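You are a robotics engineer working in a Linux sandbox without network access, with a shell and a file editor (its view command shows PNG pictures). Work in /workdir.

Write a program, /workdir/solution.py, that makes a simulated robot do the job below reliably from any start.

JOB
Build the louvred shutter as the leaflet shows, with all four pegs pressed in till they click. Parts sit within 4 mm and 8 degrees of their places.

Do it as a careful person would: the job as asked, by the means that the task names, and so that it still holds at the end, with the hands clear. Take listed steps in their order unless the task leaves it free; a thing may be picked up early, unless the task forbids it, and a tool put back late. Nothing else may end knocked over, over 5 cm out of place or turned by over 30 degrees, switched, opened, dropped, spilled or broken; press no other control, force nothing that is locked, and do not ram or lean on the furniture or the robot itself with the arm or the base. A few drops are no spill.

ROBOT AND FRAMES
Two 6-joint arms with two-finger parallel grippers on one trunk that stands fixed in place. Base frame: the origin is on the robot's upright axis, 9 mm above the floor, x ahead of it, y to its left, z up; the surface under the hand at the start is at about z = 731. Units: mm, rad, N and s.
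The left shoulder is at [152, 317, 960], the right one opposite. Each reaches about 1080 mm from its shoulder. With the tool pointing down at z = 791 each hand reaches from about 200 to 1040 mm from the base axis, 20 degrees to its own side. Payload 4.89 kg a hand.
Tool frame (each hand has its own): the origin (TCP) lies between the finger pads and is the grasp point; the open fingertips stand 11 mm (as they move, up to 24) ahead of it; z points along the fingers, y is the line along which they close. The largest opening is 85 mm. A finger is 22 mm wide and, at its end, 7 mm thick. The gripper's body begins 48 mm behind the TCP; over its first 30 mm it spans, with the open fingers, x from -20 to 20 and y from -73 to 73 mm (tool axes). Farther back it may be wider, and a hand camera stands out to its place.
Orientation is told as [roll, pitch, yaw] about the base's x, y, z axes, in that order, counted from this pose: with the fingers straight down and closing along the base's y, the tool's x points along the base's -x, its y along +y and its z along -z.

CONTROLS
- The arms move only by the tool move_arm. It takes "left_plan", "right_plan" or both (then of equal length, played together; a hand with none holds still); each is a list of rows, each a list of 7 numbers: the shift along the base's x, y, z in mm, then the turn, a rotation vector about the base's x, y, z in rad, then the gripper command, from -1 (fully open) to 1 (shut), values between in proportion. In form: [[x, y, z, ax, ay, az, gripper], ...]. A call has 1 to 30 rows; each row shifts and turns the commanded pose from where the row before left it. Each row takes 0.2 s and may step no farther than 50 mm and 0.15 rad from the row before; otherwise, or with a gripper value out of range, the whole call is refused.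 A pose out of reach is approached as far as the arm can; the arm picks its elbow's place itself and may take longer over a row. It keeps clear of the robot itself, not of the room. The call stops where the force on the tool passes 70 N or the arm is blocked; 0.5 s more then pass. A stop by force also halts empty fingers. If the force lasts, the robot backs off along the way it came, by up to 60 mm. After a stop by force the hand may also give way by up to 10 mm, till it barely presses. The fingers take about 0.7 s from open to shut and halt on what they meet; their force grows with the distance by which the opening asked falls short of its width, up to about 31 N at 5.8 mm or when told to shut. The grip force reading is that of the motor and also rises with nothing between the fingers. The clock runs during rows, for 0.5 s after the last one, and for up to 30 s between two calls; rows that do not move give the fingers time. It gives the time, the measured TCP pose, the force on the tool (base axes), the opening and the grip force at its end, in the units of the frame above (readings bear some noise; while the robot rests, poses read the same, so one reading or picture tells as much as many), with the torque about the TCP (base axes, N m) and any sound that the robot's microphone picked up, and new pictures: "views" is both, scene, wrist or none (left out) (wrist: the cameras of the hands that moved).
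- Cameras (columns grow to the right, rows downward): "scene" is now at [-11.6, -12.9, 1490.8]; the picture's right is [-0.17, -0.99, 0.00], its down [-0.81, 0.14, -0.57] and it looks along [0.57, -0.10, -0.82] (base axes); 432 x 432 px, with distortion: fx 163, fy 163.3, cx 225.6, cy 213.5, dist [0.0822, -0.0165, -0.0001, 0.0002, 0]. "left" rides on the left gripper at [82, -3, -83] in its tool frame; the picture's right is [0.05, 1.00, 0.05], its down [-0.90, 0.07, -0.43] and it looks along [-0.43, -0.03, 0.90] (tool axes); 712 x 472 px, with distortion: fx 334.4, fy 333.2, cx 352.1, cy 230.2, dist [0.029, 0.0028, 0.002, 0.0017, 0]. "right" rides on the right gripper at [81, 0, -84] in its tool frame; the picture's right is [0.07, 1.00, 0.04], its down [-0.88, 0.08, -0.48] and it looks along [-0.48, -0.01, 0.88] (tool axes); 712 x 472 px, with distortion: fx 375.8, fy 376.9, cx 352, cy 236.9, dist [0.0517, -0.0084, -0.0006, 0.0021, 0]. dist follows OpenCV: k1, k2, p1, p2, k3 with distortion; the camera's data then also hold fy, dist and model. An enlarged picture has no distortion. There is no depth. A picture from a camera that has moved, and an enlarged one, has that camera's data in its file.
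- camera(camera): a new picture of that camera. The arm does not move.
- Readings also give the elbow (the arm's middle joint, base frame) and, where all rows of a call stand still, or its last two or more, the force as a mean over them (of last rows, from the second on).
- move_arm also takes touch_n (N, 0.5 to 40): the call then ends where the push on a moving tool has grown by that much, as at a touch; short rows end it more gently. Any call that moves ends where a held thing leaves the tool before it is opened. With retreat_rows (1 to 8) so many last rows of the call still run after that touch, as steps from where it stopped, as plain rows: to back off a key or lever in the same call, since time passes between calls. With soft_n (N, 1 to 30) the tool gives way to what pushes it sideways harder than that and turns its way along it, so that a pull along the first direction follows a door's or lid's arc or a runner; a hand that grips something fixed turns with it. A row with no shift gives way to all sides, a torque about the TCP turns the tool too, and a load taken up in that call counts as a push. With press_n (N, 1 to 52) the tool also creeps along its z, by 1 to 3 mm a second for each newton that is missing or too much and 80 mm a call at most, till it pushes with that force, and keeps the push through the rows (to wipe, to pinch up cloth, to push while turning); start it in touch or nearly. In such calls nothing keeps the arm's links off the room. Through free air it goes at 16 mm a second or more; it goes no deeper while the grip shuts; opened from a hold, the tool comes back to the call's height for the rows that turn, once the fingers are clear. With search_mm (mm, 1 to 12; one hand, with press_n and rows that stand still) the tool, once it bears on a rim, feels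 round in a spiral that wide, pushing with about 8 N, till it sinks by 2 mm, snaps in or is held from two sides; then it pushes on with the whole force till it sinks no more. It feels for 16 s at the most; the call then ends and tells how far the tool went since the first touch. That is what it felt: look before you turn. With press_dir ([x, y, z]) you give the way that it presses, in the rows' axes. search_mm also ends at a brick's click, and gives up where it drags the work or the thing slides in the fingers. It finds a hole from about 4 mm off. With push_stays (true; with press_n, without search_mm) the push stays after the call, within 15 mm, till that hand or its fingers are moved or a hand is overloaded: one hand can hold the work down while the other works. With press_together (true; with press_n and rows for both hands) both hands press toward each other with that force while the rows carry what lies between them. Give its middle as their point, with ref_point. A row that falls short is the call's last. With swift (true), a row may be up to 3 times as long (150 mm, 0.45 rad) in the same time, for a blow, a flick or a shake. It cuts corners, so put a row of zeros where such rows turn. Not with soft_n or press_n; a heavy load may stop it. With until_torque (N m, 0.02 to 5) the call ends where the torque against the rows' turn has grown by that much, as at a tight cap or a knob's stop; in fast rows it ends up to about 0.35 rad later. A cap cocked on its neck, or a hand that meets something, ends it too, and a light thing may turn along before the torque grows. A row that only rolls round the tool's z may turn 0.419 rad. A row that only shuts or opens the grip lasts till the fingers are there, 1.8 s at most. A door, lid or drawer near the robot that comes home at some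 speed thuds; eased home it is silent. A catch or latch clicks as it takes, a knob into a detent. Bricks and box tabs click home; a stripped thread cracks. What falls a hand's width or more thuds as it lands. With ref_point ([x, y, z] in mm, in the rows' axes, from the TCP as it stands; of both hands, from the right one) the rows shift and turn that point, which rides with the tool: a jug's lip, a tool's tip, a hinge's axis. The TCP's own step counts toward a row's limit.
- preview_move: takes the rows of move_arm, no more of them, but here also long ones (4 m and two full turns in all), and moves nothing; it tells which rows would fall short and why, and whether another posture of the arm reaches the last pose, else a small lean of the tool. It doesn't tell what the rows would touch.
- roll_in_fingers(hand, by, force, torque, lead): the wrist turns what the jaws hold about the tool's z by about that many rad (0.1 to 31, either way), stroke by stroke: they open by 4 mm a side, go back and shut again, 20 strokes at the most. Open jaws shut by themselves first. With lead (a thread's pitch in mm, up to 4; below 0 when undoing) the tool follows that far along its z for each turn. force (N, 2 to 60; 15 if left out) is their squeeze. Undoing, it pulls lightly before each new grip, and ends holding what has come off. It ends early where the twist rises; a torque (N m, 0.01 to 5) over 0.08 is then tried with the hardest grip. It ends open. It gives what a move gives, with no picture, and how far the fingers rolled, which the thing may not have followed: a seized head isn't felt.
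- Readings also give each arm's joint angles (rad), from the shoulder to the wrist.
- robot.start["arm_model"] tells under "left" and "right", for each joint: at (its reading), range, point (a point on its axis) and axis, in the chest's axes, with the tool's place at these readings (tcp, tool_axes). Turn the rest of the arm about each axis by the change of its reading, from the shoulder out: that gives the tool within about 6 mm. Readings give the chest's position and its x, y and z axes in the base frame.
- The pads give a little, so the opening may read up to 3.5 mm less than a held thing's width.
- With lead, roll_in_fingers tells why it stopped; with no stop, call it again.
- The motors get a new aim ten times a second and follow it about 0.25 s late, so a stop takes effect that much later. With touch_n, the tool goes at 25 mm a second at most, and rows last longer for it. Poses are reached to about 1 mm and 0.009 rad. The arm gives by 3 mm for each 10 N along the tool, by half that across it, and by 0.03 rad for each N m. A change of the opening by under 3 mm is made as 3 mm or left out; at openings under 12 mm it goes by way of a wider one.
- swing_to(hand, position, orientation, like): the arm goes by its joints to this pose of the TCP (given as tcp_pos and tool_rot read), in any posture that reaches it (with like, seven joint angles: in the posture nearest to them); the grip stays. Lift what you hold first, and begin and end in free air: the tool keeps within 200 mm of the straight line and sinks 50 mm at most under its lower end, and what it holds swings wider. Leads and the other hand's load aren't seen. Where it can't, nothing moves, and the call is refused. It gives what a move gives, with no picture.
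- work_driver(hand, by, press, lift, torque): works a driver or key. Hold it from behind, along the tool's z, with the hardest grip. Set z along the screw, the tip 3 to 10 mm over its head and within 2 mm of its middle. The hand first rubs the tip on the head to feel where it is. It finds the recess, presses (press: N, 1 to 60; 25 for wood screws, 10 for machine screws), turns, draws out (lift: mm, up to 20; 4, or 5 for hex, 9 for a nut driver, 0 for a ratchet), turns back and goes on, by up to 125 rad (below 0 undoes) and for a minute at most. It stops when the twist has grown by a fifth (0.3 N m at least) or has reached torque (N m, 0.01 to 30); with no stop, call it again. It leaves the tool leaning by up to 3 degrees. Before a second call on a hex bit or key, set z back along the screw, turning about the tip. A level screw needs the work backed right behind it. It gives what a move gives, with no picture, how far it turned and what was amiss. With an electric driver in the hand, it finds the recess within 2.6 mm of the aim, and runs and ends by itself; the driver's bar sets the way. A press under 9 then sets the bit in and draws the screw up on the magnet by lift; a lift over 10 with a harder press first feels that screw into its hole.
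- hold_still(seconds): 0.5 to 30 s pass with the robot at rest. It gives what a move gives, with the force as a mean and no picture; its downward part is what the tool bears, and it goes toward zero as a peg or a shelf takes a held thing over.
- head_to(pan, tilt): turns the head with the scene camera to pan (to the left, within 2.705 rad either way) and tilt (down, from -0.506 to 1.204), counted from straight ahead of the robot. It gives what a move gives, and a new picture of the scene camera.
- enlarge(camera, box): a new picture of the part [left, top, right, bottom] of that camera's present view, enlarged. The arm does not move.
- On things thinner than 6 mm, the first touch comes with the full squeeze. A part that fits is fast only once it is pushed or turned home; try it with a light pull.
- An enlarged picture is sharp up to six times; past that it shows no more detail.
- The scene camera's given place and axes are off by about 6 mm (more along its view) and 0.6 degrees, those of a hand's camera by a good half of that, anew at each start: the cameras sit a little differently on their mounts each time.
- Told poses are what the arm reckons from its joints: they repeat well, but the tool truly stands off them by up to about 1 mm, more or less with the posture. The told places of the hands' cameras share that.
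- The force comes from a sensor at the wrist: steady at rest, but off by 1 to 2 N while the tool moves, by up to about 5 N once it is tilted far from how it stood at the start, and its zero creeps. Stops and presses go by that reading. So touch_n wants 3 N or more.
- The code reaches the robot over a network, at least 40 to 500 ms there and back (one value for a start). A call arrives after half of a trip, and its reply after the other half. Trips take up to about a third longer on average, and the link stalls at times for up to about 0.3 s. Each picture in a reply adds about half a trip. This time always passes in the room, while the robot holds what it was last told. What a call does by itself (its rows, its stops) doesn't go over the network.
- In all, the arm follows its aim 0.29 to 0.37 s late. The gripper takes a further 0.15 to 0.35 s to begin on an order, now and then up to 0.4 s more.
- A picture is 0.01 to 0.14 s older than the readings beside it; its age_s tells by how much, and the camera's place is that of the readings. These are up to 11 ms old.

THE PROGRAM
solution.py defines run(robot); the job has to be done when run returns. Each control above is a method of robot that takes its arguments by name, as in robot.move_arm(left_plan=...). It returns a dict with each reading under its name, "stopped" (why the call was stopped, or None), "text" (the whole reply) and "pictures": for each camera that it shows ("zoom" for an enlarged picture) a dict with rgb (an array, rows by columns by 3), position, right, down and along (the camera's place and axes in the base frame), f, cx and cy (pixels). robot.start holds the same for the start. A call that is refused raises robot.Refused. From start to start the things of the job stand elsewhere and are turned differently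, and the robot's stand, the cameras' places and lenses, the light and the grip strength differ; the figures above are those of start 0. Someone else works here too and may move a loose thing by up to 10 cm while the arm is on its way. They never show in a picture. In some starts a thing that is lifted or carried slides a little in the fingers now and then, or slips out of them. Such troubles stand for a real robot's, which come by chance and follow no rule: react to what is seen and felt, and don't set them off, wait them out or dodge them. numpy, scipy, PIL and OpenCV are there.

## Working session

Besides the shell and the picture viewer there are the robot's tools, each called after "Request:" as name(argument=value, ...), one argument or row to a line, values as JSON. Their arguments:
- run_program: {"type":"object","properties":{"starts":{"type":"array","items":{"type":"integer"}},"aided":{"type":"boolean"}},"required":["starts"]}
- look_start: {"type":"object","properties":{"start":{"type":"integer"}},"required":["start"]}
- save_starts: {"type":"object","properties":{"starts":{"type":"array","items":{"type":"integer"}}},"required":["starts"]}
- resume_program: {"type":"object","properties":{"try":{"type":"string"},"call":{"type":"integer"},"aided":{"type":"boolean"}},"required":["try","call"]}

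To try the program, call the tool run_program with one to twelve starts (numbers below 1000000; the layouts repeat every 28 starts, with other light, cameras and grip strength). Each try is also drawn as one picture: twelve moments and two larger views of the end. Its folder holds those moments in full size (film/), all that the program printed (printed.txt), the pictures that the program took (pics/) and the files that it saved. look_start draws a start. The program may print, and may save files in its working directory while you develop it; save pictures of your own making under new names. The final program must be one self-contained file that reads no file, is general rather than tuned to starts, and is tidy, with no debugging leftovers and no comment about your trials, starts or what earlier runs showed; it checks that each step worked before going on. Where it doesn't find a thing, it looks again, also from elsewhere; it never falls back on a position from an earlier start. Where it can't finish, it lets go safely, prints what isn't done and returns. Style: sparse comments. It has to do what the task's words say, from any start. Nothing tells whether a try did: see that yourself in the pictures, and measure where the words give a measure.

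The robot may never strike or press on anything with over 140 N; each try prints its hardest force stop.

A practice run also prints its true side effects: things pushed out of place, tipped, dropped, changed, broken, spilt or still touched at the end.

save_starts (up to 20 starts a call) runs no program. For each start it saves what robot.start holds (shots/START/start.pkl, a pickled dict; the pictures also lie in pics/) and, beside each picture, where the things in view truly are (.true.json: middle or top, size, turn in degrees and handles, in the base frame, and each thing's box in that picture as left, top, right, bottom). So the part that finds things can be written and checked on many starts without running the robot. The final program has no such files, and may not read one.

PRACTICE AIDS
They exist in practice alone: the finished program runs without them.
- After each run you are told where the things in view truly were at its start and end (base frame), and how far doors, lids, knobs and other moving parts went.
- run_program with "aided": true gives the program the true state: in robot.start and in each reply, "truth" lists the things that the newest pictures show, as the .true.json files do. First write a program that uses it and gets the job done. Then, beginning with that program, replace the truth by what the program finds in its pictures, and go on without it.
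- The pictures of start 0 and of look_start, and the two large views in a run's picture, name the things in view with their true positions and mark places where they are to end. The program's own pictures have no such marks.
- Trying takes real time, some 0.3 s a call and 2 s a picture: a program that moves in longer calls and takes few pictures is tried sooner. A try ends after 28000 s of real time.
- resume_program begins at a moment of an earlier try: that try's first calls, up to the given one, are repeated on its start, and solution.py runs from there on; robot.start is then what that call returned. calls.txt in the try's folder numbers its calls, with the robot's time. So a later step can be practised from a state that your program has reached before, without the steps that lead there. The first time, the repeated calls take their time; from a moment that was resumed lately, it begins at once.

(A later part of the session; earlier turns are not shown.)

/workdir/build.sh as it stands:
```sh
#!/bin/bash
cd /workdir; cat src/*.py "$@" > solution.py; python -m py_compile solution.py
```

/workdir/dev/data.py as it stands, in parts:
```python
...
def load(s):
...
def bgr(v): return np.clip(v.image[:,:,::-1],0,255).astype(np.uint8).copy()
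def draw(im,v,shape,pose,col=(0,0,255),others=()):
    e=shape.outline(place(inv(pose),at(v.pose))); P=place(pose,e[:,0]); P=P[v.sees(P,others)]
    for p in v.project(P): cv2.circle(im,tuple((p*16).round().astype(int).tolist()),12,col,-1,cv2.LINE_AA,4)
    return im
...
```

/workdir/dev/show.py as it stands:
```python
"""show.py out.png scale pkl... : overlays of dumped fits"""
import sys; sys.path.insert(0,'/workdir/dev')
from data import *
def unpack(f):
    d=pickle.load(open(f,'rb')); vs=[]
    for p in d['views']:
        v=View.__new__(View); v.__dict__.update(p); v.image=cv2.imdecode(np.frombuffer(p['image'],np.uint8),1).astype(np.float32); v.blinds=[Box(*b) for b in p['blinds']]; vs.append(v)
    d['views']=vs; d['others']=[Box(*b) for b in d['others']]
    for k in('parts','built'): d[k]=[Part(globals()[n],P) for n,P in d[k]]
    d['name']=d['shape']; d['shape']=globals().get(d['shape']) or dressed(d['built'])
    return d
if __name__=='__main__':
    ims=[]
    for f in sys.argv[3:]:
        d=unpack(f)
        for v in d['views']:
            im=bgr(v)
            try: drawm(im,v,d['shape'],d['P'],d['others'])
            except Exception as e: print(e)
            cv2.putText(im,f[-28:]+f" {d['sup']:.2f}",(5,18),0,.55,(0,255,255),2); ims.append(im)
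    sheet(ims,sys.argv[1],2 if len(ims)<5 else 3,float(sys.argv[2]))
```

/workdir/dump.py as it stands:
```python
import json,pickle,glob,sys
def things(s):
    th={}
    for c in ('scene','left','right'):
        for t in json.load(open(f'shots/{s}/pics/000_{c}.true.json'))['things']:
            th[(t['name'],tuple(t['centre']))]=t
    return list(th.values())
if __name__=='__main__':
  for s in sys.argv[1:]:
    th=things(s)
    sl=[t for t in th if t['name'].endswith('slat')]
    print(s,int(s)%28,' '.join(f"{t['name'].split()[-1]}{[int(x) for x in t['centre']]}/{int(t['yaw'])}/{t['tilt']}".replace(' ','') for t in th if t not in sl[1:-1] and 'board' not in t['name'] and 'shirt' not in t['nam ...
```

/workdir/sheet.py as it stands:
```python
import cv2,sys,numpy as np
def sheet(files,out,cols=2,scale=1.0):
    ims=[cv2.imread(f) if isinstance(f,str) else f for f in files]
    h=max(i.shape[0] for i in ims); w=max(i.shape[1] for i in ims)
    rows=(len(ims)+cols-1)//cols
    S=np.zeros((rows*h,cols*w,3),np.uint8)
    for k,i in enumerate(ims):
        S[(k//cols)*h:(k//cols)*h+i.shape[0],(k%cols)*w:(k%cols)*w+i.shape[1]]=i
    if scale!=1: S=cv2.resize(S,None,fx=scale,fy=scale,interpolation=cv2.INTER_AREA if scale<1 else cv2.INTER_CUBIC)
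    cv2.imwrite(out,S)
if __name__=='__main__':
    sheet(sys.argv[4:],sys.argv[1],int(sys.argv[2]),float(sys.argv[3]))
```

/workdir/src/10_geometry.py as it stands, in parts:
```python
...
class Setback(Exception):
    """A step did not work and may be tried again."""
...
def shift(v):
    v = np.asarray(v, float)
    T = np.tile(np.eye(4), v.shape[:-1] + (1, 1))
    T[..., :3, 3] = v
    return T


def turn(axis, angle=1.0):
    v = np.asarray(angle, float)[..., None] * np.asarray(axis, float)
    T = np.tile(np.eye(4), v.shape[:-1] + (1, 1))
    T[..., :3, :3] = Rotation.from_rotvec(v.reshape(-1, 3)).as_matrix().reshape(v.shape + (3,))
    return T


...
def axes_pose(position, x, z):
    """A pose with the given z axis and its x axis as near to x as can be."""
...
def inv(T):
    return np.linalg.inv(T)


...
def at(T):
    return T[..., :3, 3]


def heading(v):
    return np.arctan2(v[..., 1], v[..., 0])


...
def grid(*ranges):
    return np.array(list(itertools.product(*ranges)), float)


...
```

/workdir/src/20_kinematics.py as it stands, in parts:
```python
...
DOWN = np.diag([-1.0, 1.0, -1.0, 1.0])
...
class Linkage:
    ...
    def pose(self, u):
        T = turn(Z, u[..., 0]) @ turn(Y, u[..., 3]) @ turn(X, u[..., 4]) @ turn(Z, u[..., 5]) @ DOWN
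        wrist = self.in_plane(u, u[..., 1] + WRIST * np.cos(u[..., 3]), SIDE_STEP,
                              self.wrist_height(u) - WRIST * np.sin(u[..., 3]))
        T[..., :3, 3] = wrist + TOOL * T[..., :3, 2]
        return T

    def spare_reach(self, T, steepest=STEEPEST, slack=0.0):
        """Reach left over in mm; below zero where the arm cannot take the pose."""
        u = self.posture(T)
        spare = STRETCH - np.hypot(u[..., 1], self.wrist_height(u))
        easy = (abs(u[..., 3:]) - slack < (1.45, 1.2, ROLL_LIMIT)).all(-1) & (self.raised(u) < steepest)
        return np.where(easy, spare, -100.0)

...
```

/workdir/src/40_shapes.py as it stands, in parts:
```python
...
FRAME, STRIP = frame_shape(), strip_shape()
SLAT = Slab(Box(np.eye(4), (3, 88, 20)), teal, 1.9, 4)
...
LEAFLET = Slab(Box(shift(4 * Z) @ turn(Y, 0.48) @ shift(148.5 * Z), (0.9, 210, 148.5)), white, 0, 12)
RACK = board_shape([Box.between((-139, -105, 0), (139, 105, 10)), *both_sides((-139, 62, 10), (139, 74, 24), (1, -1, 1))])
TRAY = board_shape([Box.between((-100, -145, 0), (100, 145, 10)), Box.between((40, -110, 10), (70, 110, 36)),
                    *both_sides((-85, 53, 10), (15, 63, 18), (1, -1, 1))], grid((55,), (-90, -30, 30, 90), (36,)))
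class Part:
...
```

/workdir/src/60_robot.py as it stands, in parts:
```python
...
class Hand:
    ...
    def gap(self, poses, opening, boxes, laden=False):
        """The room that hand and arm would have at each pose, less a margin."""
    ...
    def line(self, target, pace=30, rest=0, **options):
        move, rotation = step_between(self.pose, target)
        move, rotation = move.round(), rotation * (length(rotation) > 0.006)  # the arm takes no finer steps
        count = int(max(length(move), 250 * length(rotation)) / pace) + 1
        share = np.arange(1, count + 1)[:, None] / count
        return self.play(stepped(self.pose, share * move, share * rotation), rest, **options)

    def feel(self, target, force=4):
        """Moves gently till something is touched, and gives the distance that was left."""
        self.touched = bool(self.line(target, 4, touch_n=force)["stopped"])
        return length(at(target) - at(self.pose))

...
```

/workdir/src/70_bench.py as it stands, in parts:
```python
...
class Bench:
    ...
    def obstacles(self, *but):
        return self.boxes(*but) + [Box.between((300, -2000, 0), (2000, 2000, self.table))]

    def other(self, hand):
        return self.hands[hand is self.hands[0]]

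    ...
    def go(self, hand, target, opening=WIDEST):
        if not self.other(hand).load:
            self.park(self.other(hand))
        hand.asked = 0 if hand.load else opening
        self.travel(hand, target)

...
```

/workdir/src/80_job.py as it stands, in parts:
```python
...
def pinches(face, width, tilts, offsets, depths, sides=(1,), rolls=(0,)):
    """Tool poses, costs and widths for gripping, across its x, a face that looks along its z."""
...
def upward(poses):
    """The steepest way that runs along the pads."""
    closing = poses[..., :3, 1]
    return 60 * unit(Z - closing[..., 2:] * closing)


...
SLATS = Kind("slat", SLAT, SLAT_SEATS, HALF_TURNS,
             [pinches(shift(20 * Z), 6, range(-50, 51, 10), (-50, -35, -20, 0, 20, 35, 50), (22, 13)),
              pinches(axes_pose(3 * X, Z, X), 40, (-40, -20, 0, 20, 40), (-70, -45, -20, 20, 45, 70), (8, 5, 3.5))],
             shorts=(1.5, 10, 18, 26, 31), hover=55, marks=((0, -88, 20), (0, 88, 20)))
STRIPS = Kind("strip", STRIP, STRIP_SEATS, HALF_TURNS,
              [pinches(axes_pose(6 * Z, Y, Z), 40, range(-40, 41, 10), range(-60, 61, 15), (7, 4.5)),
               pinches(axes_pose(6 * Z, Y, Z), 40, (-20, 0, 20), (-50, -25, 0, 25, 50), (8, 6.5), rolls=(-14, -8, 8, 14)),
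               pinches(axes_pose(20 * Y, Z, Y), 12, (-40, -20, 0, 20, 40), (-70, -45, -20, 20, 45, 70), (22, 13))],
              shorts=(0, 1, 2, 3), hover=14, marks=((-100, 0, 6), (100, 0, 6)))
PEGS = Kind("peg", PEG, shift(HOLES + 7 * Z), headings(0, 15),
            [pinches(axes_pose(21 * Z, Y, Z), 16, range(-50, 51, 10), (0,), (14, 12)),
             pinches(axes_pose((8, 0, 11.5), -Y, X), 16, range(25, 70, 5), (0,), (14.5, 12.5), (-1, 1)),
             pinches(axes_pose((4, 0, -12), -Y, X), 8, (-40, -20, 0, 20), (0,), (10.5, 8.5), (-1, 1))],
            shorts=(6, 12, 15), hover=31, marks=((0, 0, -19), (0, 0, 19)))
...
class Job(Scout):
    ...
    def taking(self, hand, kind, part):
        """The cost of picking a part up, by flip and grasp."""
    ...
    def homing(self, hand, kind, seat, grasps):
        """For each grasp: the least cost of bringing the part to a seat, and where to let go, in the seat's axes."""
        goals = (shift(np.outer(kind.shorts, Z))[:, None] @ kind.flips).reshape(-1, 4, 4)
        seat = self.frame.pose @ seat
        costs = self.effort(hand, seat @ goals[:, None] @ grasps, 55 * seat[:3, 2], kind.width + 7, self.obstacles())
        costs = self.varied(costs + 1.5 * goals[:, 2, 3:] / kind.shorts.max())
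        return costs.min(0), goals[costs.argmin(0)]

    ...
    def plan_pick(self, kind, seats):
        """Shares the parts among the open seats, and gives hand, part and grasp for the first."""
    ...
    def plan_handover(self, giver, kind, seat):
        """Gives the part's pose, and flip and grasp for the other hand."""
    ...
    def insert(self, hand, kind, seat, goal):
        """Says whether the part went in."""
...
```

View /workdir/v/a.png

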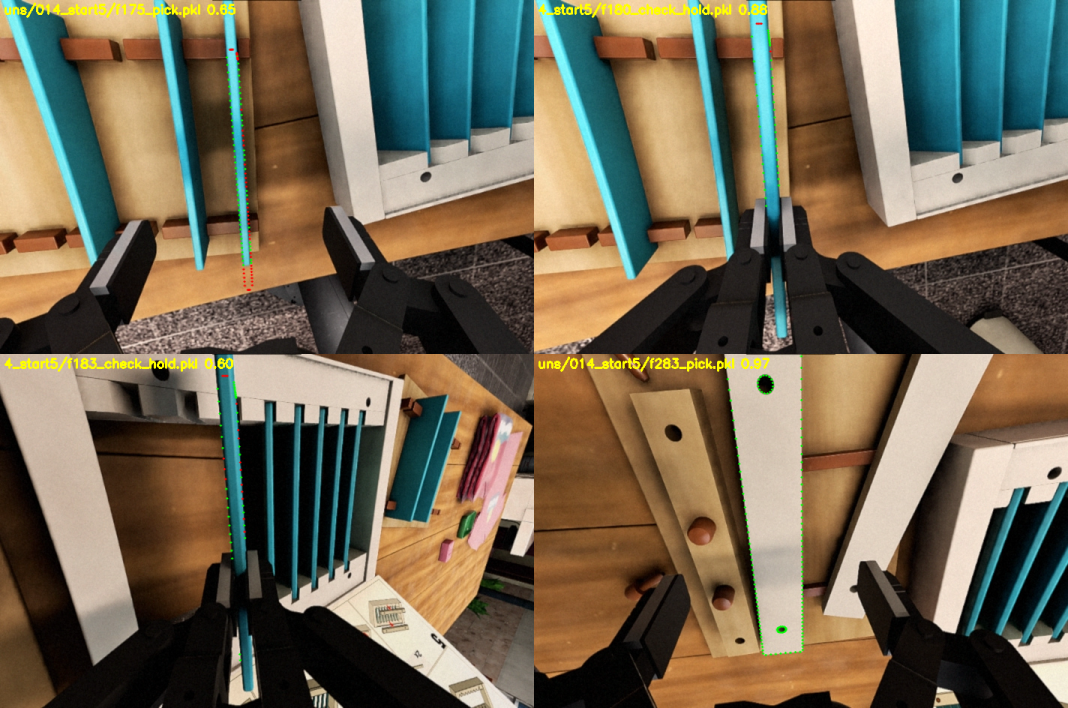

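```bash
cd /workdir && export OMP_NUM_THREADS=1 OPENBLAS_NUM_THREADS=1; head -1 runs/014_start5/log.txt; grep -n "find_board" runs/014_start5/log.txt | head -3 | cut -c1-200; awk -F'[][ ]' '$2>=262 && $2<=286' runs/014_start5/log.txt | cut -c1-200; cat > /tmp/a.py <<'E'
import sys; sys.path.insert(0,'/workdir/dev')
from show import *
d=unpack('runs/014_start5/f283_pick.pkl'); v=d['views'][0]; im=bgr(v)
for p in d['parts']:
    if p.shape in (TRAY,STRIP): draw(im,v,p.shape,p.pose); print(p.pose[:3,3],np.degrees(heading(p.pose[:3,0])))
W=pickle.load(open('dev/worlds.pkl','rb'))[5]; print(at(W['tray']),np.degrees(heading(W['tray'][:3,0])))
cv2.imwrite('v/a.png',im)
E
python /tmp/a.py
```

```text
[36 77s r81] survey [795.5 -70.7 740.3] r[  0.   -0.  -85.3] loose ['ST', 'ST'] ['LEAFLET', 'TRAY']
[262 685s r1001] feel left [ 0.3 -0.1  0.3] F[ 4.6 -5.2 -0.8] load [126.2  -0.7  54.1]
[263 686s r1005] feel left [-0.3 -0.6  0.3] F[ 1.9 -4.9 -1.5] load [121.9   0.3  48.7]
[264 686s r1007]   fit check_hold SLAT 0.53 d [-0.1 -0.1 -0.1] r[ 0.  -0.2  0. ] true [ 1.4 -1.9  0.9]
[265 688s r1011] jaws right 13 -> 12.7 at [ 781.3 -213.4  816.5] tilt 45 cam [-0.9  0.2 -0.4]
[268 695s r1017]   fit follow_frame WORK 0.80 d [ 0.2 -0.3 -0.4] r[ 0.   0.1 -0.1] 
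[268 695s r1017]   fit sitting SLAT 0.80 d [-0.   0.  -0.8] r[ 0.1 -0.  -0. ] true [-0.  -0.8 -0.6]
[268 695s r1017] fill DONE slat 8
[277 713s r1038]   fit find_strips STRIP 0.94 d [-1.5  0.1 -0.5] r[ 0.2 -0.1 -0. ] true [-0.8 -0.  -0.1]
[281 721s r1046]   fit find_strips STRIP 0.94 d [ 0.1 -0.1 -1.9] r[ 1.3 -0.2  0.1] true [-1.  -0.7  0.4]
[281 721s r1046] find STRIP missing 0 [ 751 -363  764] [ 710 -273  764]
[281 721s r1048] plan_pick right [ 750.8 -363.   764.1] grasp 78 [15.   0.  21.6] w40 tilt 0 cam [-1.  0. -0.]
[283 726s r1052]   fit pick STRIP 0.97 d [-0.3 -0.6  0.3] r[ 0.1  0.  -0. ] true [ 1.1  0.6 -0.4]
[285 732s r1057]   ! right stopped in row 9 (right hand): touch  F [-0.1, -1.1, 0.7] op 46.0
[285 732s r1057] feel left [ 0.1  0.1 -6.4] F[-0.1 -1.1  0.7]
[285 732s r1057] SETBACK grip the fingers met something
[ 760.88 -354.01  740.31] -86.22651541188768
[ 750.81 -362.97  764.08] 179.2017178694289
[ 710.17 -272.6   763.64] -13.975742974479898
[ 759. -354.  745.] -87.0
```

```bash
cd /workdir && export OMP_NUM_THREADS=1 OPENBLAS_NUM_THREADS=1; cat dev/mkworlds.py; cat > /tmp/a.py <<'E'
import sys; sys.path.insert(0,'/workdir/dev')
from data import *
np.set_printoptions(precision=0)
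Ws=pickle.load(open('dev/worlds.pkl','rb'))
def f(P): return f"({P[0,3]:.0f},{P[1,3]:.0f} y{np.degrees(heading(P[:3,0])):.0f})"
for n,W in sorted(Ws.items()):
    T=inv(W['tray'])
    print(n,'F',f(W['F']),'R',f(W['rack']),'T',f(W['tray']),'S',*[f(T@P)+(f'z{(T@P)[2,3]:.0f}' if abs((T@P)[2,3]-24)>1 else '') for P in W['strip']],'P',*[('u' if P[2,2]>.9 else f"({L[0,3]:.0f},{L[1,3]:.0f},{L[2,3]:.0f} a{np.degrees(heading(L[:3,2])):.0f})") for P in W['peg'] for L in [T@P]])
E
python /tmp/a.py
```

```text
from data import *
import dump
G=pickle.load(open('dev/pegs.pkl','rb')); W={}
for s in STARTS:
    vs,tr,F=loadc(s); tz=tr['frame'][0]['centre'][2]-23; lv=[v for v in vs if v.label=='leaf']
    c=sweep(lv,LEAFLET,yaws(tz,4,80),np.r_[F[:2,3]+[200,0],tz+130],200,10,block=100,apart=60)
    P,sup=best_fit(lv,LEAFLET,[x[1] for x in c[:2]],(20,20,2,1e-3,.01,.06),20,Part(FRAME,F).boxes())
    W[s%28]=dict(F=tpose(tr['frame'][0],tz),tray=tpose(tr['peg board'][0],tz),rack=tpose(tr['slat board'][0],tz),leaf=P,slat=[tpose(t) for t in tr['slat']],strip=[tpose(t) for t in tr['strip']],peg=G[s])
    for i,t in enumerate(tr['strip']):
        if t['tilt']>2:
            V=[v for v in vs if v.label in('strip','strip2')]; Q,su=best_fit(V,STRIP,[tpose(t)@turn(X,np.radians(k*t['tilt'])) for k in(-1,1)],(2,2,2,.05,.03,.03),4); W[s%28]['strip'][i]=Q; print('tipped',s,t['tilt'],su,inv(W[s%28]['tray'])@Q)
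    print(s,round(sup,2),end='; ')
pickle.dump(W,open('dev/worlds.pkl','wb'))
0 F (745,-117 y-104) R (845,195 y-97) T (710,-451 y-109) S (-86,-19 y-89) (-15,12 y-83) P (32,194,8 a131) u u (26,-173,7 a144)
1 F (887,226 y-79) R (780,562 y-59) T (925,-99 y-81) S (-84,-2 y-87) (-12,-9 y-94) P (120,24,9 a72) u u (-117,-170,9 a143)
2 F (844,-66 y-99) R (816,-360 y-14) T (922,272 y164) S (-89,22 y-92) (-9,1 y-90) P (95,-21,18 a173) u u (-48,734,18 a145)
3 F (734,147 y-79) R (811,-143 y4) T (704,495 y174) S (-73,0 y-90) (-4,17 y-93) P u u (-213,747,7 a62) (-344,611,7 a-107)
4 F (764,-315 y-109) R (825,25 y-108) T (667,-591 y-116) S (-75,0 y90) (5,-14 y-82) P (-154,-188,8 a90) u u (-106,-171,8 a-172)
5 F (795,-71 y-86) R (760,281 y-99) T (759,-354 y-87) S (-85,-46 y-107) (9,-9 y-94) P (77,-132,18 a-59) u u (128,34,8 a28)
6 F (807,-14 y-72) R (765,326 y-71) T (889,-331 y-71) S (-79,-13 y-86) (-15,-21 y-88) P (51,-153,11 a-139) u (-251,202,8 a112) u
7 F (830,-34 y-169) R (765,321 y-80) T (911,-324 y-66) S (-87,-2 y-93) (-6,-20 y83) P (115,-174,7 a163) u (-158,-117,7 a159) u
8 F (765,-219 y-92) R (838,123 y-94) T (743,-530 y-96) S (-85,9 y85) (-10,-22 y-87) P (60,-192,8 a-179) u u (57,117,18 a9)
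9 F (888,-63 y-104) R (926,282 y-109) T (822,-347 y-101) S (-81,-2 y-94) (-9,-14 y-95) P (130,6,8 a40) u u (38,-157,8 a-23)
10 F (812,-49 y-84) R (824,288 y-90) T (863,-351 y-84) S (-74,-0 y90) (-5,-8 y-92) P (117,-39,7 a63) u u (151,114,8 a101)
11 F (741,91 y94) R (713,442 y-63) T (840,-199 y-86) S (-88,-3 y-82) (-8,1 y92) P (134,-124,8 a92) u u (40,152,11 a107)
13 F (833,24 y20) R (726,349 y-78) T (871,-233 y-70) S (-75,-10 y-98) (-8,-23 y83) P (132,73,8 a-76) u u (63,-178,8 a-78)
14 F (886,-42 y-72) R (774,292 y-81) T (902,-337 y-77) S (-90,11 y-86) (-8,-0 y-90) P (135,50,10 a99) u u (-48,191,10 a-42)
15 F (801,105 y-87) R (894,-175 y-177) T (825,450 y16) S (-75,1 y90) (5,10 y82) P u u (-67,-777,7 a59) (84,-67,18 a-103)
16 F (815,-40 y-162) R (837,-327 y8) T (795,313 y-177) S (-85,10 y-93) (-8,-18 y-96) P (145,784,7 a-126) u u (9,762,8 a-179)
17 F (821,239 y106) R (839,-67 y-158) T (706,553 y18) S (-74,-1 y90) (-8,-1 y86) P (84,-126,19 a-88) u (-37,-765,8 a-16) u
18 F (806,-168 y-11) R (892,183 y-108) T (763,-449 y-100) S (-63,-4 y-90) (-8,1 y-90) P (-5,-187,9 a-136) u u (39,-113,17 a166)
19 F (846,-55 y-95) R (854,295 y-93) T (798,-376 y-108) S (-79,-30 y-97) (5,-0 y-93) P (-194,-242,9 a-16) u u (57,-145,15 a-73)
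20 F (780,141 y15) R (707,427 y-68) T (870,-171 y-68) S (-86,-14 y-95) (-18,3 y-94) P (111,-162,8 a35) u u (153,66,9 a-160)
21 F (870,-9 y-82) R (773,311 y-89) T (915,-304 y-84) S (-74,-1 y90) (-5,48 y88) P (86,-75,17 a56) u u (148,68,7 a121)
22 F (788,-88 y-96) R (825,244 y-102) T (733,-383 y-92) S (-84,-15 y-100) (7,11 y-98) P (-62,-164,8 a43) u u (88,-18,18 a62)
23 F (805,-105 y-92) R (824,215 y-89) T (787,-436 y-97) S (-105,31 y90)z17 (-17,9 y77) P (80,119,18 a-36) (-158,-186,8 a-105) u u
24 F (805,39 y-79) R (745,349 y-79) T (856,-280 y-79) S (-74,0 y-90) (7,6 y-91) P (-129,133,9 a56) u u (-38,191,8 a-16)
25 F (847,-78 y-88) R (805,279 y-73) T (848,-357 y-87) S (-81,-16 y89) (-11,-26 y-88) P (139,-105,7 a-140) u u (153,12,8 a159)
27 F (837,62 y-83) R (799,-242 y0) T (768,421 y171) S (-77,-13 y-95) (-8,-0 y-90) P (-315,682,8 a24) u u (51,610,8 a-145)
```

```bash
cd /workdir && export OMP_NUM_THREADS=1 OPENBLAS_NUM_THREADS=1; cat > dev/plan.py <<'E'
"""planner-only dry run on the true layout: plan.py KINDS N..."""
import sys; sys.path.insert(0,'/workdir/dev')
from data import *
import time
Ws=pickle.load(open('dev/worlds.pkl','rb'))
class R:
    Refused=KeyError
def world(n):
    r=R(); r.start=pickle.load(open(f'shots/{n}/start.pkl','rb')); j=Job(r); W=Ws[n]
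    j.frame=Part(FRAME,W['F']); j.table=W['F'][2,3]
    j.fixtures={sh:Part(sh,W[k]) for sh,k in((LEAFLET,'leaf'),(TRAY,'tray'),(RACK,'rack'))}
    return j,W
def upto(n,name):
    j,W=world(n)
    for kind in (SLATS,STRIPS,PEGS):
        if kind.name==name: j.loose=[Part(kind.shape,P if name!='peg' or P[2,2]>.98 else axes_pose(at(P),Z,P[:3,2])) for P in W[name]]; return j,kind
        j.built+=[Part(kind.shape,s) for s in kind.seats]
def one(a):
    n,names=a; out=[]; t=time.time()
    for name in names:
        j,kind=upto(n,name); o=[]
        try:
            for k in range(len(kind.seats)):
                seats=kind.seats[k:]; hand,part,g=j.plan_pick(kind,seats); w=kind.widths[g]; T=part.pose@kind.grasps[g]
                s=f"{hand.name[0]}{np.degrees(np.arccos(-T[2,2])):.0f}"+(f"g{hand.gap(T[None],w+6,j.obstacles(part))[0]:.1f}" if name!='slat' else ''); j.loose.remove(part)
                for passes in range(4):
                    hand.load,hand.hold,hand.width=kind.shape,inv(kind.grasps[g]),kind.widths[g]
                    if hand.width==kind.width:
                        (c,),(goal,)=j.homing(hand,kind,seats[0],kind.grasps[g][None])
                        if np.isfinite(c): break
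                    if passes==3: raise Setback('out of reach')
                    _,f,g=j.plan_handover(hand,kind,seats[0]); hand.load=None; hand=j.other(hand); s+='H'
                hand.load=None; T=j.frame.pose@seats[0]@goal@kind.grasps[g]
                o.append(s+f">{np.degrees(np.arccos(-T[2,2])):.0f}"); j.built.append(Part(kind.shape,seats[0]))
        except Setback as e: o.append('FAIL '+str(e))
        out.append(' '.join(o))
    print(n,' | '.join(out),f'{time.time()-t:.0f}s',flush=True)
if __name__=='__main__':
    from multiprocessing import Pool
    Pool(2).map(one,[(int(a),sys.argv[1].split(',')) for a in sys.argv[2:] or sorted(Ws)],1)
E
python dev/plan.py slat,strip,peg
```

```text
1 l10>36 l10>36 l10>36 l10>36 l20>40 l20>40 l20>40 l30>45 | l20g13.6>20 l30g13.6>30 | r30g2.9>30 l40g2.8>50 r10g2.7>10 FAIL no peg can be gripped 16s
0 l10>36 l10>36 l20>40 l20>40 l20>40 r10>36 r10>36 r20>40 | r0g13.4>0 rnang13.4>0 | r0g1.6>0 r1g1.0H>20 r0g1.6>0 r55g0.9>35 29s
2 r0>35 r0>35 r0>35 r0>35 r0>35 r0>35 r0>35 r10>36 | l10g13.5>10 l14g5.4H>30 | l0g2.6>0 l19g5.5H>30 l10g2.7>10 r46g5.2>45 25s
3 r20>40 r0>35 r0>35 r0>35 r0>35 r0>35 r0>35 r10>36 | l10g10.5>10 l10g13.5>10 | l0g2.6>0 l0g2.6>0 r56g2.6>35 r21g1.8H>20 34s
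4 r10>36 r10>36 r10>36 r10>36 r20>40 r10>36 r10>36 r30>45 | r0g13.4>0 r0g5.2>0 | r10g3.7>10 r0g0.9H>50 r0g2.6>0 r25g0.4>65 25s
5 l20>40 l20>40 l20>40 l30>45 r20>40 r10>36 r10>36 r30>45 | r0g6.8>0 r10g1.9>10 | r0g2.6>0 r35g1.9>55 r0g2.6>0 r42g1.8>50 20s
6 l20>40 l20>40 l30>45 l30>45 r30>45 r20>40 r20>40 r30>45 | r0g11.7>0 r21g9.4>21 | r10g1.6>10 r53g0.7>50 r0g1.6>0 FAIL no peg can be gripped 20s
8 l30>45 r30>45 r20>40 r10>36 r20>40 r10>36 r0>35 r30>45 | r10g13.5>10 r10g13.5>10 | r10g2.6>10 r55g3.0>35 r10g3.6>10 FAIL no peg can be gripped 20s
7 l0>35 l0>35 l0>35 l0>35 l0>35 l0>35 l0>35 l0>35 | r20g7.8>20 r20g13.6>20 | r51g1.8>40 r30g0.5>60 r10g1.7>10 r10g1.7>10 30s
9 l20>40 l20>40 l30>45 l30>45 l30>45 l30>45 l40>51 l50>58 | rnang12.4>0 r30g11.4>30 | r10g2.4>10 r36g1.4>55 r0g1.6>0 FAIL no peg can be gripped 18s
10 l10>36 l20>40 l20>40 l30>45 l40>51 r20>40 r20>40 r30>45 | r10g11.5>10 r20g13.6>20 | r10g1.7>10 r21g0.7H>20 r0g1.6>0 r24g1.4>65 20s
13 l20>40 l20>40 l30>45 l30>45 l40>51 l50>58 l50>58 FAIL out of reach | r10g5.5>10 r10g5.5>10 | r10g4.2>10 r10g1.7>10 r56g3.1>35 r56g3.3>35 17s
11 l0>35 l0>35 l0>35 l0>35 l0>35 l0>35 l0>35 l10>36 | l20g13.4>20 r0g12.5>0 | r34g1.7>55 r0g1.6>0 r27g1.1H>20 r10g1.7>10 29s
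14 l30>45 l40>51 r30>45 r20>40 r20>40 r20>40 r30>45 r40>51 | r10g0.2>10 r0g13.3H>40 | r10g2.7>10 r20g2.8H>20 r0g2.6>0 r52g0.5>40 17s
15 r20>40 r10>36 r10>36 r10>36 r10>36 r10>36 FAIL no slat can be gripped | l0g5.0>0 l10g13.5>10 | l0g1.6>0 r20g0.5H>20 l0g1.6>0 FAIL no peg can be gripped 25s
16 r0>35 r0>35 r0>35 r0>35 r30>45 r0>35 r0>35 r0>35 | l0g10.2>0 l20g13.6>20 | l10g2.4>10 r51g2.0>40 l0g1.6>0 FAIL no peg can be gripped 32s
17 l20>40 l10>36 l10>36 l20>40 l20>40 l0>35 l0>35 l30>45 | l10g13.5>10 l10g13.5>10 | r21g0.5H>20 l10g3.8>10 l25g2.3>65 l0g1.6>0 25s
18 r20>40 r20>40 r30>45 r40>51 l10H>58 l10H>58 FAIL out of reach | rnang4.0>nan rnang13.4>nan | r0g1.6>nan r0g1.6>nan r55g4.4>35 FAIL no peg can be gripped 18s
19 l20>40 l20>40 l20>40 l30>45 l30>45 l30>45 r20>40 r30>45 | r0g13.4>0 r30g4.0>30 | r10g3.5>10 r45g2.2>45 r0g2.6>0 r51g1.4>65 18s
21 l20>40 l20>40 l30>45 l40>51 r30>45 r20>40 r20>40 r30>45 | r10g13.5>10 r24g7.1>24 | r10g1.7>10 r21g2.3H>20 r0g2.6>0 r29g1.1>65 17s
20 l0>35 l0>35 l10>36 l20>40 l30>45 l30>45 l50>58 FAIL out of reach | r10g12.9>10 r20g13.6>20 | r0g2.6>0 r10g2.7>10 r45g2.1>45 r34g1.7>55 21s
23 l20>40 l20>40 l30>45 l30>45 r20>40 r10>36 r10>36 r30>45 | r0g13.4>0 r18g1.3>14 | r10g2.3>10 r42g0.1>50 r0g1.6>0 r54g3.5>35 21s
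22 l10>36 l20>40 l20>40 l20>40 l30>45 r10>36 r20>40 r30>45 | rnang13.4>0 r10g3.3>10 | r0g2.6>0 r0g1.3H>20 r0g2.6>0 r42g1.8>50 24s
25 l20>40 l30>45 l30>45 r30>45 r30>45 r20>40 r20>40 r30>45 | r10g13.5>10 r40g0.9>40 | r10g1.7>10 r40g1.6>50 r0g1.6>0 r45g1.0>45 18s
24 l10>36 l10>36 l10>36 l20>40 l20>40 r20>40 r20>40 r30>45 | rnang1.9>0 l30g13.6>30 | r10g3.5>10 r15g0.4H>10 r0g1.6>0 r25g0.3H>20 26s
27 r10>36 r10>36 r10>36 r0>35 r0>35 r0>35 r0>35 r10>36 | l0g13.1>0 l20g13.6>20 | l0g1.6>0 l10g1.7>10 r46g1.3>45 r39g1.9>50 24s/workdir/dev/plan.py:25: RuntimeWarning: invalid value encountered in arccos
  s=f"{hand.name[0]}{np.degrees(np.arccos(-T[2,2])):.0f}"+(f"g{hand.gap(T[None],w+6,j.obstacles(part))[0]:.1f}" if name!='slat' else ''); j.loose.remove(part)
/workdir/dev/plan.py:25: RuntimeWarning: invalid value encountered in arccos
  s=f"{hand.name[0]}{np.degrees(np.arccos(-T[2,2])):.0f}"+(f"g{hand.gap(T[None],w+6,j.obstacles(part))[0]:.1f}" if name!='slat' else ''); j.loose.remove(part)
/workdir/dev/plan.py:34: RuntimeWarning: invalid value encountered in arccos
  o.append(s+f">{np.degrees(np.arccos(-T[2,2])):.0f}"); j.built.append(Part(kind.shape,seats[0]))
```

```bash
cd /workdir && export OMP_NUM_THREADS=1 OPENBLAS_NUM_THREADS=1; cat > /tmp/a.py <<'E'
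import sys; sys.path.insert(0,'/workdir/dev')
from plan import *
par=grid(range(-70,71,5),range(-70,71,10),(22,13,10))
G,_,_=pinches(shift(20*Z),6,range(-70,71,5),range(-70,71,10),(22,13,10))
for n in (13,18,20):
    j,kind=upto(n,'slat'); j.built=[Part(SLAT,s) for s in kind.seats[:7]]; seat=j.frame.pose@kind.seats[7]
    for h in j.hands:
      for th in (0,7):
        res=[]
        for f in kind.flips[[0,3]]:
            T=seat@shift(31*Z)@shift(-15*Z)@turn(Y,-np.radians(th))@shift(15*Z)@f@G
            st=np.array([shift(k*seat[:3,2])@T for k in (0,10,25)])
            r=h.linkage.spare_reach(st); gap=np.min([h.gap(s,13,j.obstacles()) for s in st],0)
            for i in np.flatnonzero(gap>0): res.append((r[:,i].min(),r[0,i],gap[i],*par[i],f[0,0]))
        res.sort(reverse=True); print(n,h.name,th,np.array(res[:1]), [x for x in np.array(res) if abs(x[3])<=50][:1])
for n,name in ((15,'slat'),(16,'peg'),(16,'slat')):
    j,kind=upto(n,name)
    for p in j.loose:
        c=[j.taking(h,kind,p).min() for h in j.hands]
        if min(c)>8: print(n,at(p.pose),p.pose[:3,2],c,[h.linkage.spare_reach(p.pose@kind.flips[:,None]@kind.grasps).max() for h in j.hands],'leaf',at(j.fixtures[LEAFLET].pose),j.fixtures[LEAFLET].pose[:2,0])
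E
python /tmp/a.py
```

```text
13 left 0 [[ 35.58  48.85   3.03  60.   -70.    10.    -1.  ]] [array([  1.71,  15.87,   0.61, -50.  ,  70.  ,  13.  ,   1.  ])]
13 left 7 [[ 66.19  78.39   6.04 -65.    70.    10.     1.  ]] [array([ 24.05,  37.74,   0.33, -50.  ,  70.  ,  22.  ,   1.  ])]
13 right 0 [[-208.51 -193.96    1.21  -70.      0.     10.     -1.  ]] [array([-267.95, -252.78,    0.61,  -50.  ,  -70.  ,   13.  ,    1.  ])]
13 right 7 [[-184.61 -170.05    3.09  -70.    -10.     13.     -1.  ]] [array([-199.21, -183.61,    0.33,  -50.  ,  -60.  ,   22.  ,   -1.  ])]
18 left 0 [[-100.   -100.      2.24  -70.     70.     10.      1.  ]] [array([-202.36, -186.96,    0.61,   50.  ,  -70.  ,   13.  ,   -1.  ])]
18 left 7 [[-100. -100.    6.  -70.   70.   10.    1.]] [array([-171.9 , -156.63,    0.33,  -50.  ,   70.  ,   22.  ,    1.  ])]
18 right 0 [[  5.37  19.76   2.07 -70.    40.    10.    -1.  ]] [array([-38.99, -23.25,   0.61, -50.  ,  70.  ,  13.  ,  -1.  ])]
18 right 7 [[ 26.77  41.08   3.35 -70.    50.    13.    -1.  ]] [array([ -7.78,   7.85,   0.33, -50.  ,  70.  ,  22.  ,  -1.  ])]
20 left 0 [[ 55.5   69.98   0.55 -65.    70.    13.     1.  ]] [array([ 15.11,  30.62,   0.61, -50.  ,  70.  ,  13.  ,   1.  ])]
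20 left 7 [[ 76.68  91.11   3.39 -65.    70.    13.     1.  ]] [array([ 44.67,  59.98,   0.33,  50.  , -70.  ,  22.  ,  -1.  ])]
20 right 0 [[-100.   -100.      2.07  -70.    -10.     10.     -1.  ]] [array([-193.64, -178.09,    0.61,   50.  ,  -70.  ,   13.  ,    1.  ])]
20 right 7 [[-100. -100.    6.  -70.   10.   10.   -1.]] [array([-161.84, -146.37,    0.33,   50.  ,  -70.  ,   22.  ,    1.  ])]
15 [1020. -169.  772.] [0. 0. 1.] [np.float64(inf), np.float64(inf)] [np.float64(-93.14536063824687), np.float64(-54.41282014499086)] leaf [1059.33  126.05  743.95] [0.99 0.16]
15 [ 984. -171.  772.] [0. 0. 1.] [np.float64(inf), np.float64(inf)] [np.float64(-60.10774633534811), np.float64(-18.088010791472925)] leaf [1059.33  126.05  743.95] [0.99 0.16]
16 [ 825.84 -448.11  754.59] [1.   0.07 0.  ] [np.float64(inf), np.float64(inf)] [np.float64(-69.83597425684934), np.float64(314.84702138604604)] leaf [1029.11  -58.52  748.89] [ 1.   -0.06]
```

```bash
cd /workdir && cat > dev/stands.py <<'E'
import glob,json,pickle,numpy as np,collections
D=collections.defaultdict(dict)
for d in glob.glob('shots/*'):
    n=int(d.split('/')[1])
    for f in glob.glob(d+'/pics/*scene.true.json'):
        t=json.load(open(f)); t=t if isinstance(t,list) else t.get('things',t)
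        for x in t:
            if x['name'].endswith('frame'): D[n%28][n]=(*np.round(x['centre'][:2]).astype(int).tolist(),round(x['yaw']))
for f in glob.glob('runs/0*/meta.pkl'):
    n=int(f.split('start')[1].split('/')[0]); x=pickle.load(open(f,'rb'))[1]['frame'][0]; D[n%28][n]=(*np.round(x['centre'][:2]).astype(int).tolist(),round(x['yaw']))
for k in sorted(D):
    g=collections.defaultdict(list)
    for n,v in sorted(D[k].items()): g[v].append(n)
    if len(g)>1 or k in(12,26): print(k,dict(g))
print(sum(map(len,D.values())))
E
python dev/stands.py
```

```text
4 {(764, -314, -109): [4], (764, -315, -109): [116]}
5 {(794, -71, -86): [5], (795, -71, -86): [117]}
9 {(829, -103, -104): [9], (888, -63, -104): [121]}
12 {(833, -25, -105): [12]}
26 {(848, -40, -98): [26]}
70
```

Request:
save_starts(
  starts=[37,65,93,149,177,205,43,71,99,155,183,74,102,158,186,69,97,153,48,76],
)

```text
shots/37: start.pkl, pics/000_scene.true.json, pics/000_right.true.json, pics/000_left.true.json
shots/65: start.pkl, pics/000_scene.true.json, pics/000_right.true.json, pics/000_left.true.json
shots/93: start.pkl, pics/000_scene.true.json, pics/000_right.true.json, pics/000_left.true.json
shots/149: start.pkl, pics/000_scene.true.json, pics/000_right.true.json, pics/000_left.true.json
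shots/177: start.pkl, pics/000_scene.true.json, pics/000_right.true.json, pics/000_left.true.json
shots/205: start.pkl, pics/000_scene.true.json, pics/000_right.true.json, pics/000_left.true.json
shots/43: start.pkl, pics/000_scene.true.json, pics/000_right.true.json, pics/000_left.true.json
shots/71: start.pkl, pics/000_scene.true.json, pics/000_right.true.json, pics/000_left.true.json
shots/99: start.pkl, pics/000_scene.true.json, pics/000_right.true.json, pics/000_left.true.json
shots/155: start.pkl, pics/000_scene.true.json, pics/000_right.true.json, pics/000_left.true.json
shots/183: start.pkl, pics/000_scene.true.json, pics/000_right.true.json, pics/000_left.true.json
shots/74: start.pkl, pics/000_scene.true.json, pics/000_right.true.json, pics/000_left.true.json
shots/102: start.pkl, pics/000_scene.true.json, pics/000_right.true.json, pics/000_left.true.json
shots/158: start.pkl, pics/000_scene.true.json, pics/000_right.true.json, pics/000_left.true.json
shots/186: start.pkl, pics/000_scene.true.json, pics/000_right.true.json, pics/000_left.true.json
shots/69: start.pkl, pics/000_scene.true.json, pics/000_right.true.json, pics/000_left.true.json
shots/97: start.pkl, pics/000_scene.true.json, pics/000_right.true.json, pics/000_left.true.json
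shots/153: start.pkl, pics/000_scene.true.json, pics/000_right.true.json, pics/000_left.true.json
shots/48: start.pkl, pics/000_scene.true.json, pics/000_right.true.json, pics/000_left.true.json
shots/76: start.pkl, pics/000_scene.true.json, pics/000_right.true.json, pics/000_left.true.json
```

```bash
cd /workdir && python dev/stands.py; grep -n "board" runs/014_start0/*.txt | head -3 | cut -c1-200; python -c "
import json;t=json.load(open('shots/15/pics/000_scene.true.json'));t=t if isinstance(t,list) else t['things']
for x in t:
  if 'board' in x['name'] or 'frame' in x['name'] or 'leaf' in x['name']: print(x)"
```

```text
4 {(764, -314, -109): [4], (764, -315, -109): [116]}
5 {(794, -71, -86): [5], (795, -71, -86): [117]}
9 {(829, -103, -104): [9, 37, 93], (888, -63, -104): [65, 121, 149, 177, 205]}
12 {(833, -25, -105): [12]}
20 {(780, 141, 15): [20, 48, 132, 1000], (780, 142, 15): [76]}
26 {(848, -40, -98): [26]}
90
{'name': 'white shutter frame', 'centre': [801.0, 105.0, 769.0], 'size': [320.0, 240.0, 46.0], 'yaw': -87.0, 'tilt': 0, 'foot_top_z': [746.0, 792.0], 'box': [198, 186, 252, 219]}
{'name': 'peg board', 'centre': [825.0, 450.0, 764.0], 'size': [200.0, 290.0, 36.0], 'yaw': 16.0, 'tilt': 0, 'foot_top_z': [746.0, 782.0], 'box': [152, 184, 199, 208]}
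```

```bash
cd /workdir && export OMP_NUM_THREADS=1 OPENBLAS_NUM_THREADS=1
cat > /tmp/a.py <<'E'
import sys; sys.path.insert(0,'/workdir/dev')
from plan import *
j,kind=upto(15,'slat'); j.loose.sort(key=lambda p:-p.pose[0,3]); j.loose=j.loose[:2]; h=j.hands[1]
par=grid(range(-70,71,10),range(-70,71,10),(22,13))
G,_,_=pinches(shift(20*Z),6,range(-70,71,10),range(-70,71,10),(22,13))
for p in j.loose:
  for yaw,roll in ((0,0),(0,5),(0,8),(5,5),(10,5),(12,6),(15,5),(20,0)):
    res=[]
    for f in kind.flips[[0,3]]:
      for a,b in grid((-1,1),(-1,1)):
        c=shift(np.outer(par[:,1],Y)+15*Z); T=p.pose@f@c@turn(Z,a*np.radians(yaw))@turn(Y,b*np.radians(roll))@inv(c)@G
        st=np.array([shift(k*upward(T))@T for k in (0,.2,.5)])
        r=h.linkage.spare_reach(st); gap=np.min([h.gap(s,20,j.obstacles(p)) for s in st],0)
        for i in np.flatnonzero(gap>0): res.append((r[:,i].min(),gap[i],*par[i],T[i,2,0]))
    print(at(p.pose),yaw,roll,np.array(max(res)))
E
python /tmp/a.py; cat dev/ex3.py | head -30
```

```text
[1020. -169.  772.] 0 0 [-55.06   4.17  50.    10.    22.    -0.77]
[1020. -169.  772.] 0 5 [-34.85   9.42  30.   -70.    13.    -0.5 ]
[1020. -169.  772.] 0 8 [-22.33   8.53  20.   -70.    13.    -0.34]
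[1020. -169.  772.] 5 5 [-20.71   7.51  50.   -10.    13.    -0.76]
[1020. -169.  772.] 10 5 [ -4.21   5.9   50.   -20.    13.    -0.76]
[1020. -169.  772.] 12 6 [  4.7    4.95  50.   -30.    13.    -0.76]
[1020. -169.  772.] 15 5 [ 11.24   0.57  60.   -60.    13.    -0.86]
[1020. -169.  772.] 20 0 [ 17.39   0.08  60.   -60.    13.    -0.87]
[ 984. -171.  772.] 0 0 [-18.77   4.17  50.    10.    22.    -0.77]
[ 984. -171.  772.] 0 5 [  1.48  11.48  30.   -70.    13.    -0.5 ]
[ 984. -171.  772.] 0 8 [ 13.98  10.88  20.   -70.    13.    -0.34]
[ 984. -171.  772.] 5 5 [ 15.75  12.67  50.   -10.    13.    -0.76]
[ 984. -171.  772.] 10 5 [ 32.33  13.9   50.   -20.    13.    -0.76]
[ 984. -171.  772.] 12 6 [ 41.29  14.42  50.   -30.    13.    -0.76]
[ 984. -171.  772.] 15 5 [ 48.59  12.63 -60.    30.    13.     0.86]
[ 984. -171.  772.] 20 0 [ 54.44  12.48 -60.    40.    13.     0.87]
def run(robot):
    b=Bot(robot)
    fr=[t for t in robot.start['truth'] if 'frame' in t['name']][0]
    c=np.array(fr['centre']); c[2]-=23; F=Rz(np.radians(fr['yaw']))
    h='right'
    b.go('left',[350,620,1050],R0)
    k=0
    def view(tgt,yaw,pitch,roll,d,zs=()):
        nonlocal k
        R=Rz(yaw)@Rv([0,pitch,0])@Rv([roll,0,0])@R0
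        cam=c+F@np.array(tgt,float)-d*R@np.array([-.48,0,.88])
        b.go(h,cam-R@np.array([81,0,-84.]),R); b.shot(h,f'v{k}')
        for j,z in enumerate(zs): b.zoom(h,z,f'v{k}z{j}')
        k+=1
    Z=[[266,150,446,270]]
    for yaw,pitch,roll,d in [(0,0,0,330),(-.25,-.4,0,300),(-.25,0.1,0.5,300),(-.25,-.2,-.4,300),(-1.3,0,0,320),(0.7,0,0,300),(1.3,0,0,330),(1.3,.3,0,300),(2.3,0,0,300),(2.9,0,0,300),(1.3,0,0,300)]:
        view([0,0,40],yaw,pitch,roll,d)
    view([0,80,25],-.25,-.45,0,200,Z)
    view([-100,80,25],-.25,-.45,0,200,Z)
    view([110,80,25],-.25,-.45,0,200,Z)
    view([120,-95,40],-.25,.45,0,190,Z)
    view([-120,-95,40],-.25,.45,0,190,Z)
    view([100,-85,40],1.32,-.28,0,190,Z)
    view([-120,-100,40],1.32,-.28,0,190,Z)
    b.go(h,[600,-400,950],R0)
    c=np.array([537,-420,739.]); F=np.eye(3)
    view([0,0,0],0,.45,0,150,[[266,170,446,290]])
    view([0,0,0],-.9,-.4,0,170,[[266,170,446,290]])
    b.go(h,[745,-117,900],R0)
    for g in (-1,-.5,0,.5,.8,1):
```

```bash
cd /workdir && cat > dev/x1.py <<'E'

def run(robot):
    j=Job(robot); T={t['name']:t for t in robot.start['truth']}
    j.table=T['white shutter frame']['foot_top_z'][0]
    for h,p in ((j.hands[1],(725,-183)),(j.hands[0],(690,420))):
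        P=shift((*p,j.table+28))@DOWN
        j.go(h,shift(90*Z)@P,0); h.feel(P)
        h.feel(shift(40*X)@P,3); a=at(h.pose).copy()
        for k in range(3):
            h.feel(shift(3*X)@h.pose,15); print(h.name,(at(h.pose)-at(P)).round(1),h.force,h.touched)
        h.line(shift(-8*X)@h.pose); h.line(shift(90*Z)@h.pose)
E
./build.sh dev/x1.py
```

```text
(no output)
```

Request:
run_program(
  starts=[15],
  aided=true,
)

```text
start 15: the program ran to its end; ended at 40 s after 18 calls; force stops 0; side effects: none; picture: runs/016_start15/film.png
truly, at the start (base frame, mm): white shutter frame middle [801.0, 105.0, 769.0], turned -87.0 degrees; teal slat middle [1020.0, -169.0, 776.0], turned 3.0 degrees; teal slat middle [984.0, -170.0, 776.0], turned 3.0 degrees; teal slat middle [948.0, -172.0, 776.0], turned 3.0 degrees; teal slat middle [912.0, -174.0, 776.0], turned 3.0 degrees; teal slat middle [876.0, -176.0, 776.0], turned 3.0 degrees; teal slat middle [840.0, -178.0, 776.0], turned 3.0 degrees; teal slat middle [804.0, -179.0, 776.0], turned 3.0 degrees; teal slat middle [768.0, -181.0, 776.0], turned 3.0 degrees; white cover strip middle [753.0, 430.0, 770.0], turned 106.0 degrees; white cover strip middle [826.0, 461.0, 770.0], turned 98.0 degrees; wooden peg middle [924.0, 409.0, 764.0], turned 4.0 degrees; wooden peg middle [886.0, 436.0, 777.0], turned 162.0 degrees; wooden peg middle [869.0, 494.0, 777.0], turned 41.0 degrees; wooden peg middle [974.0, -315.0, 754.0], turned -105.0 degrees; peg board middle [825.0, 450.0, 764.0], turned 16.0 degrees
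truly, at the end (base frame, mm): white shutter frame middle [801.0, 105.0, 769.0], turned -87.0 degrees; teal slat middle [1028.0, -168.0, 776.0], turned 3.0 degrees; teal slat middle [992.0, -170.0, 776.0], turned 3.0 degrees; teal slat middle [956.0, -172.0, 776.0], turned 3.0 degrees; teal slat middle [920.0, -174.0, 776.0], turned 3.0 degrees; teal slat middle [884.0, -176.0, 776.0], turned 3.0 degrees; teal slat middle [848.0, -177.0, 776.0], turned 3.0 degrees; teal slat middle [812.0, -179.0, 776.0], turned 3.0 degrees; teal slat middle [776.0, -181.0, 776.0], turned 3.0 degrees; white cover strip middle [762.0, 430.0, 770.0], turned 107.0 degrees; white cover strip middle [834.0, 462.0, 770.0], turned 99.0 degrees; wooden peg middle [932.0, 412.0, 764.0], turned 4.0 degrees; wooden peg middle [894.0, 439.0, 777.0], turned 163.0 degrees; wooden peg middle [876.0, 496.0, 777.0], turned 43.0 degrees; peg board middle [833.0, 452.0, 764.0], turned 17.0 degrees; pink wrapped soap middle [951.0, 770.0, 756.0], turned -89.0 degrees
right [22.1 -0.6  0.3] [-1.2 -0.6 -0.4] False
right [24.3  0.3  0.8] [-3.5 -1.   0.7] False
right [27.1  0.   0.1] [-3.7 -0.9  0.8] False
left [29.6  0.3 -0.8] [-1.2 -0.2  0.3] False
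left [32.  -0.1 -0.5] [-2.9 -0.6  1.5] False
left [35.5 -0.4 -0.8] [-2.1  0.1  0.3] False
```

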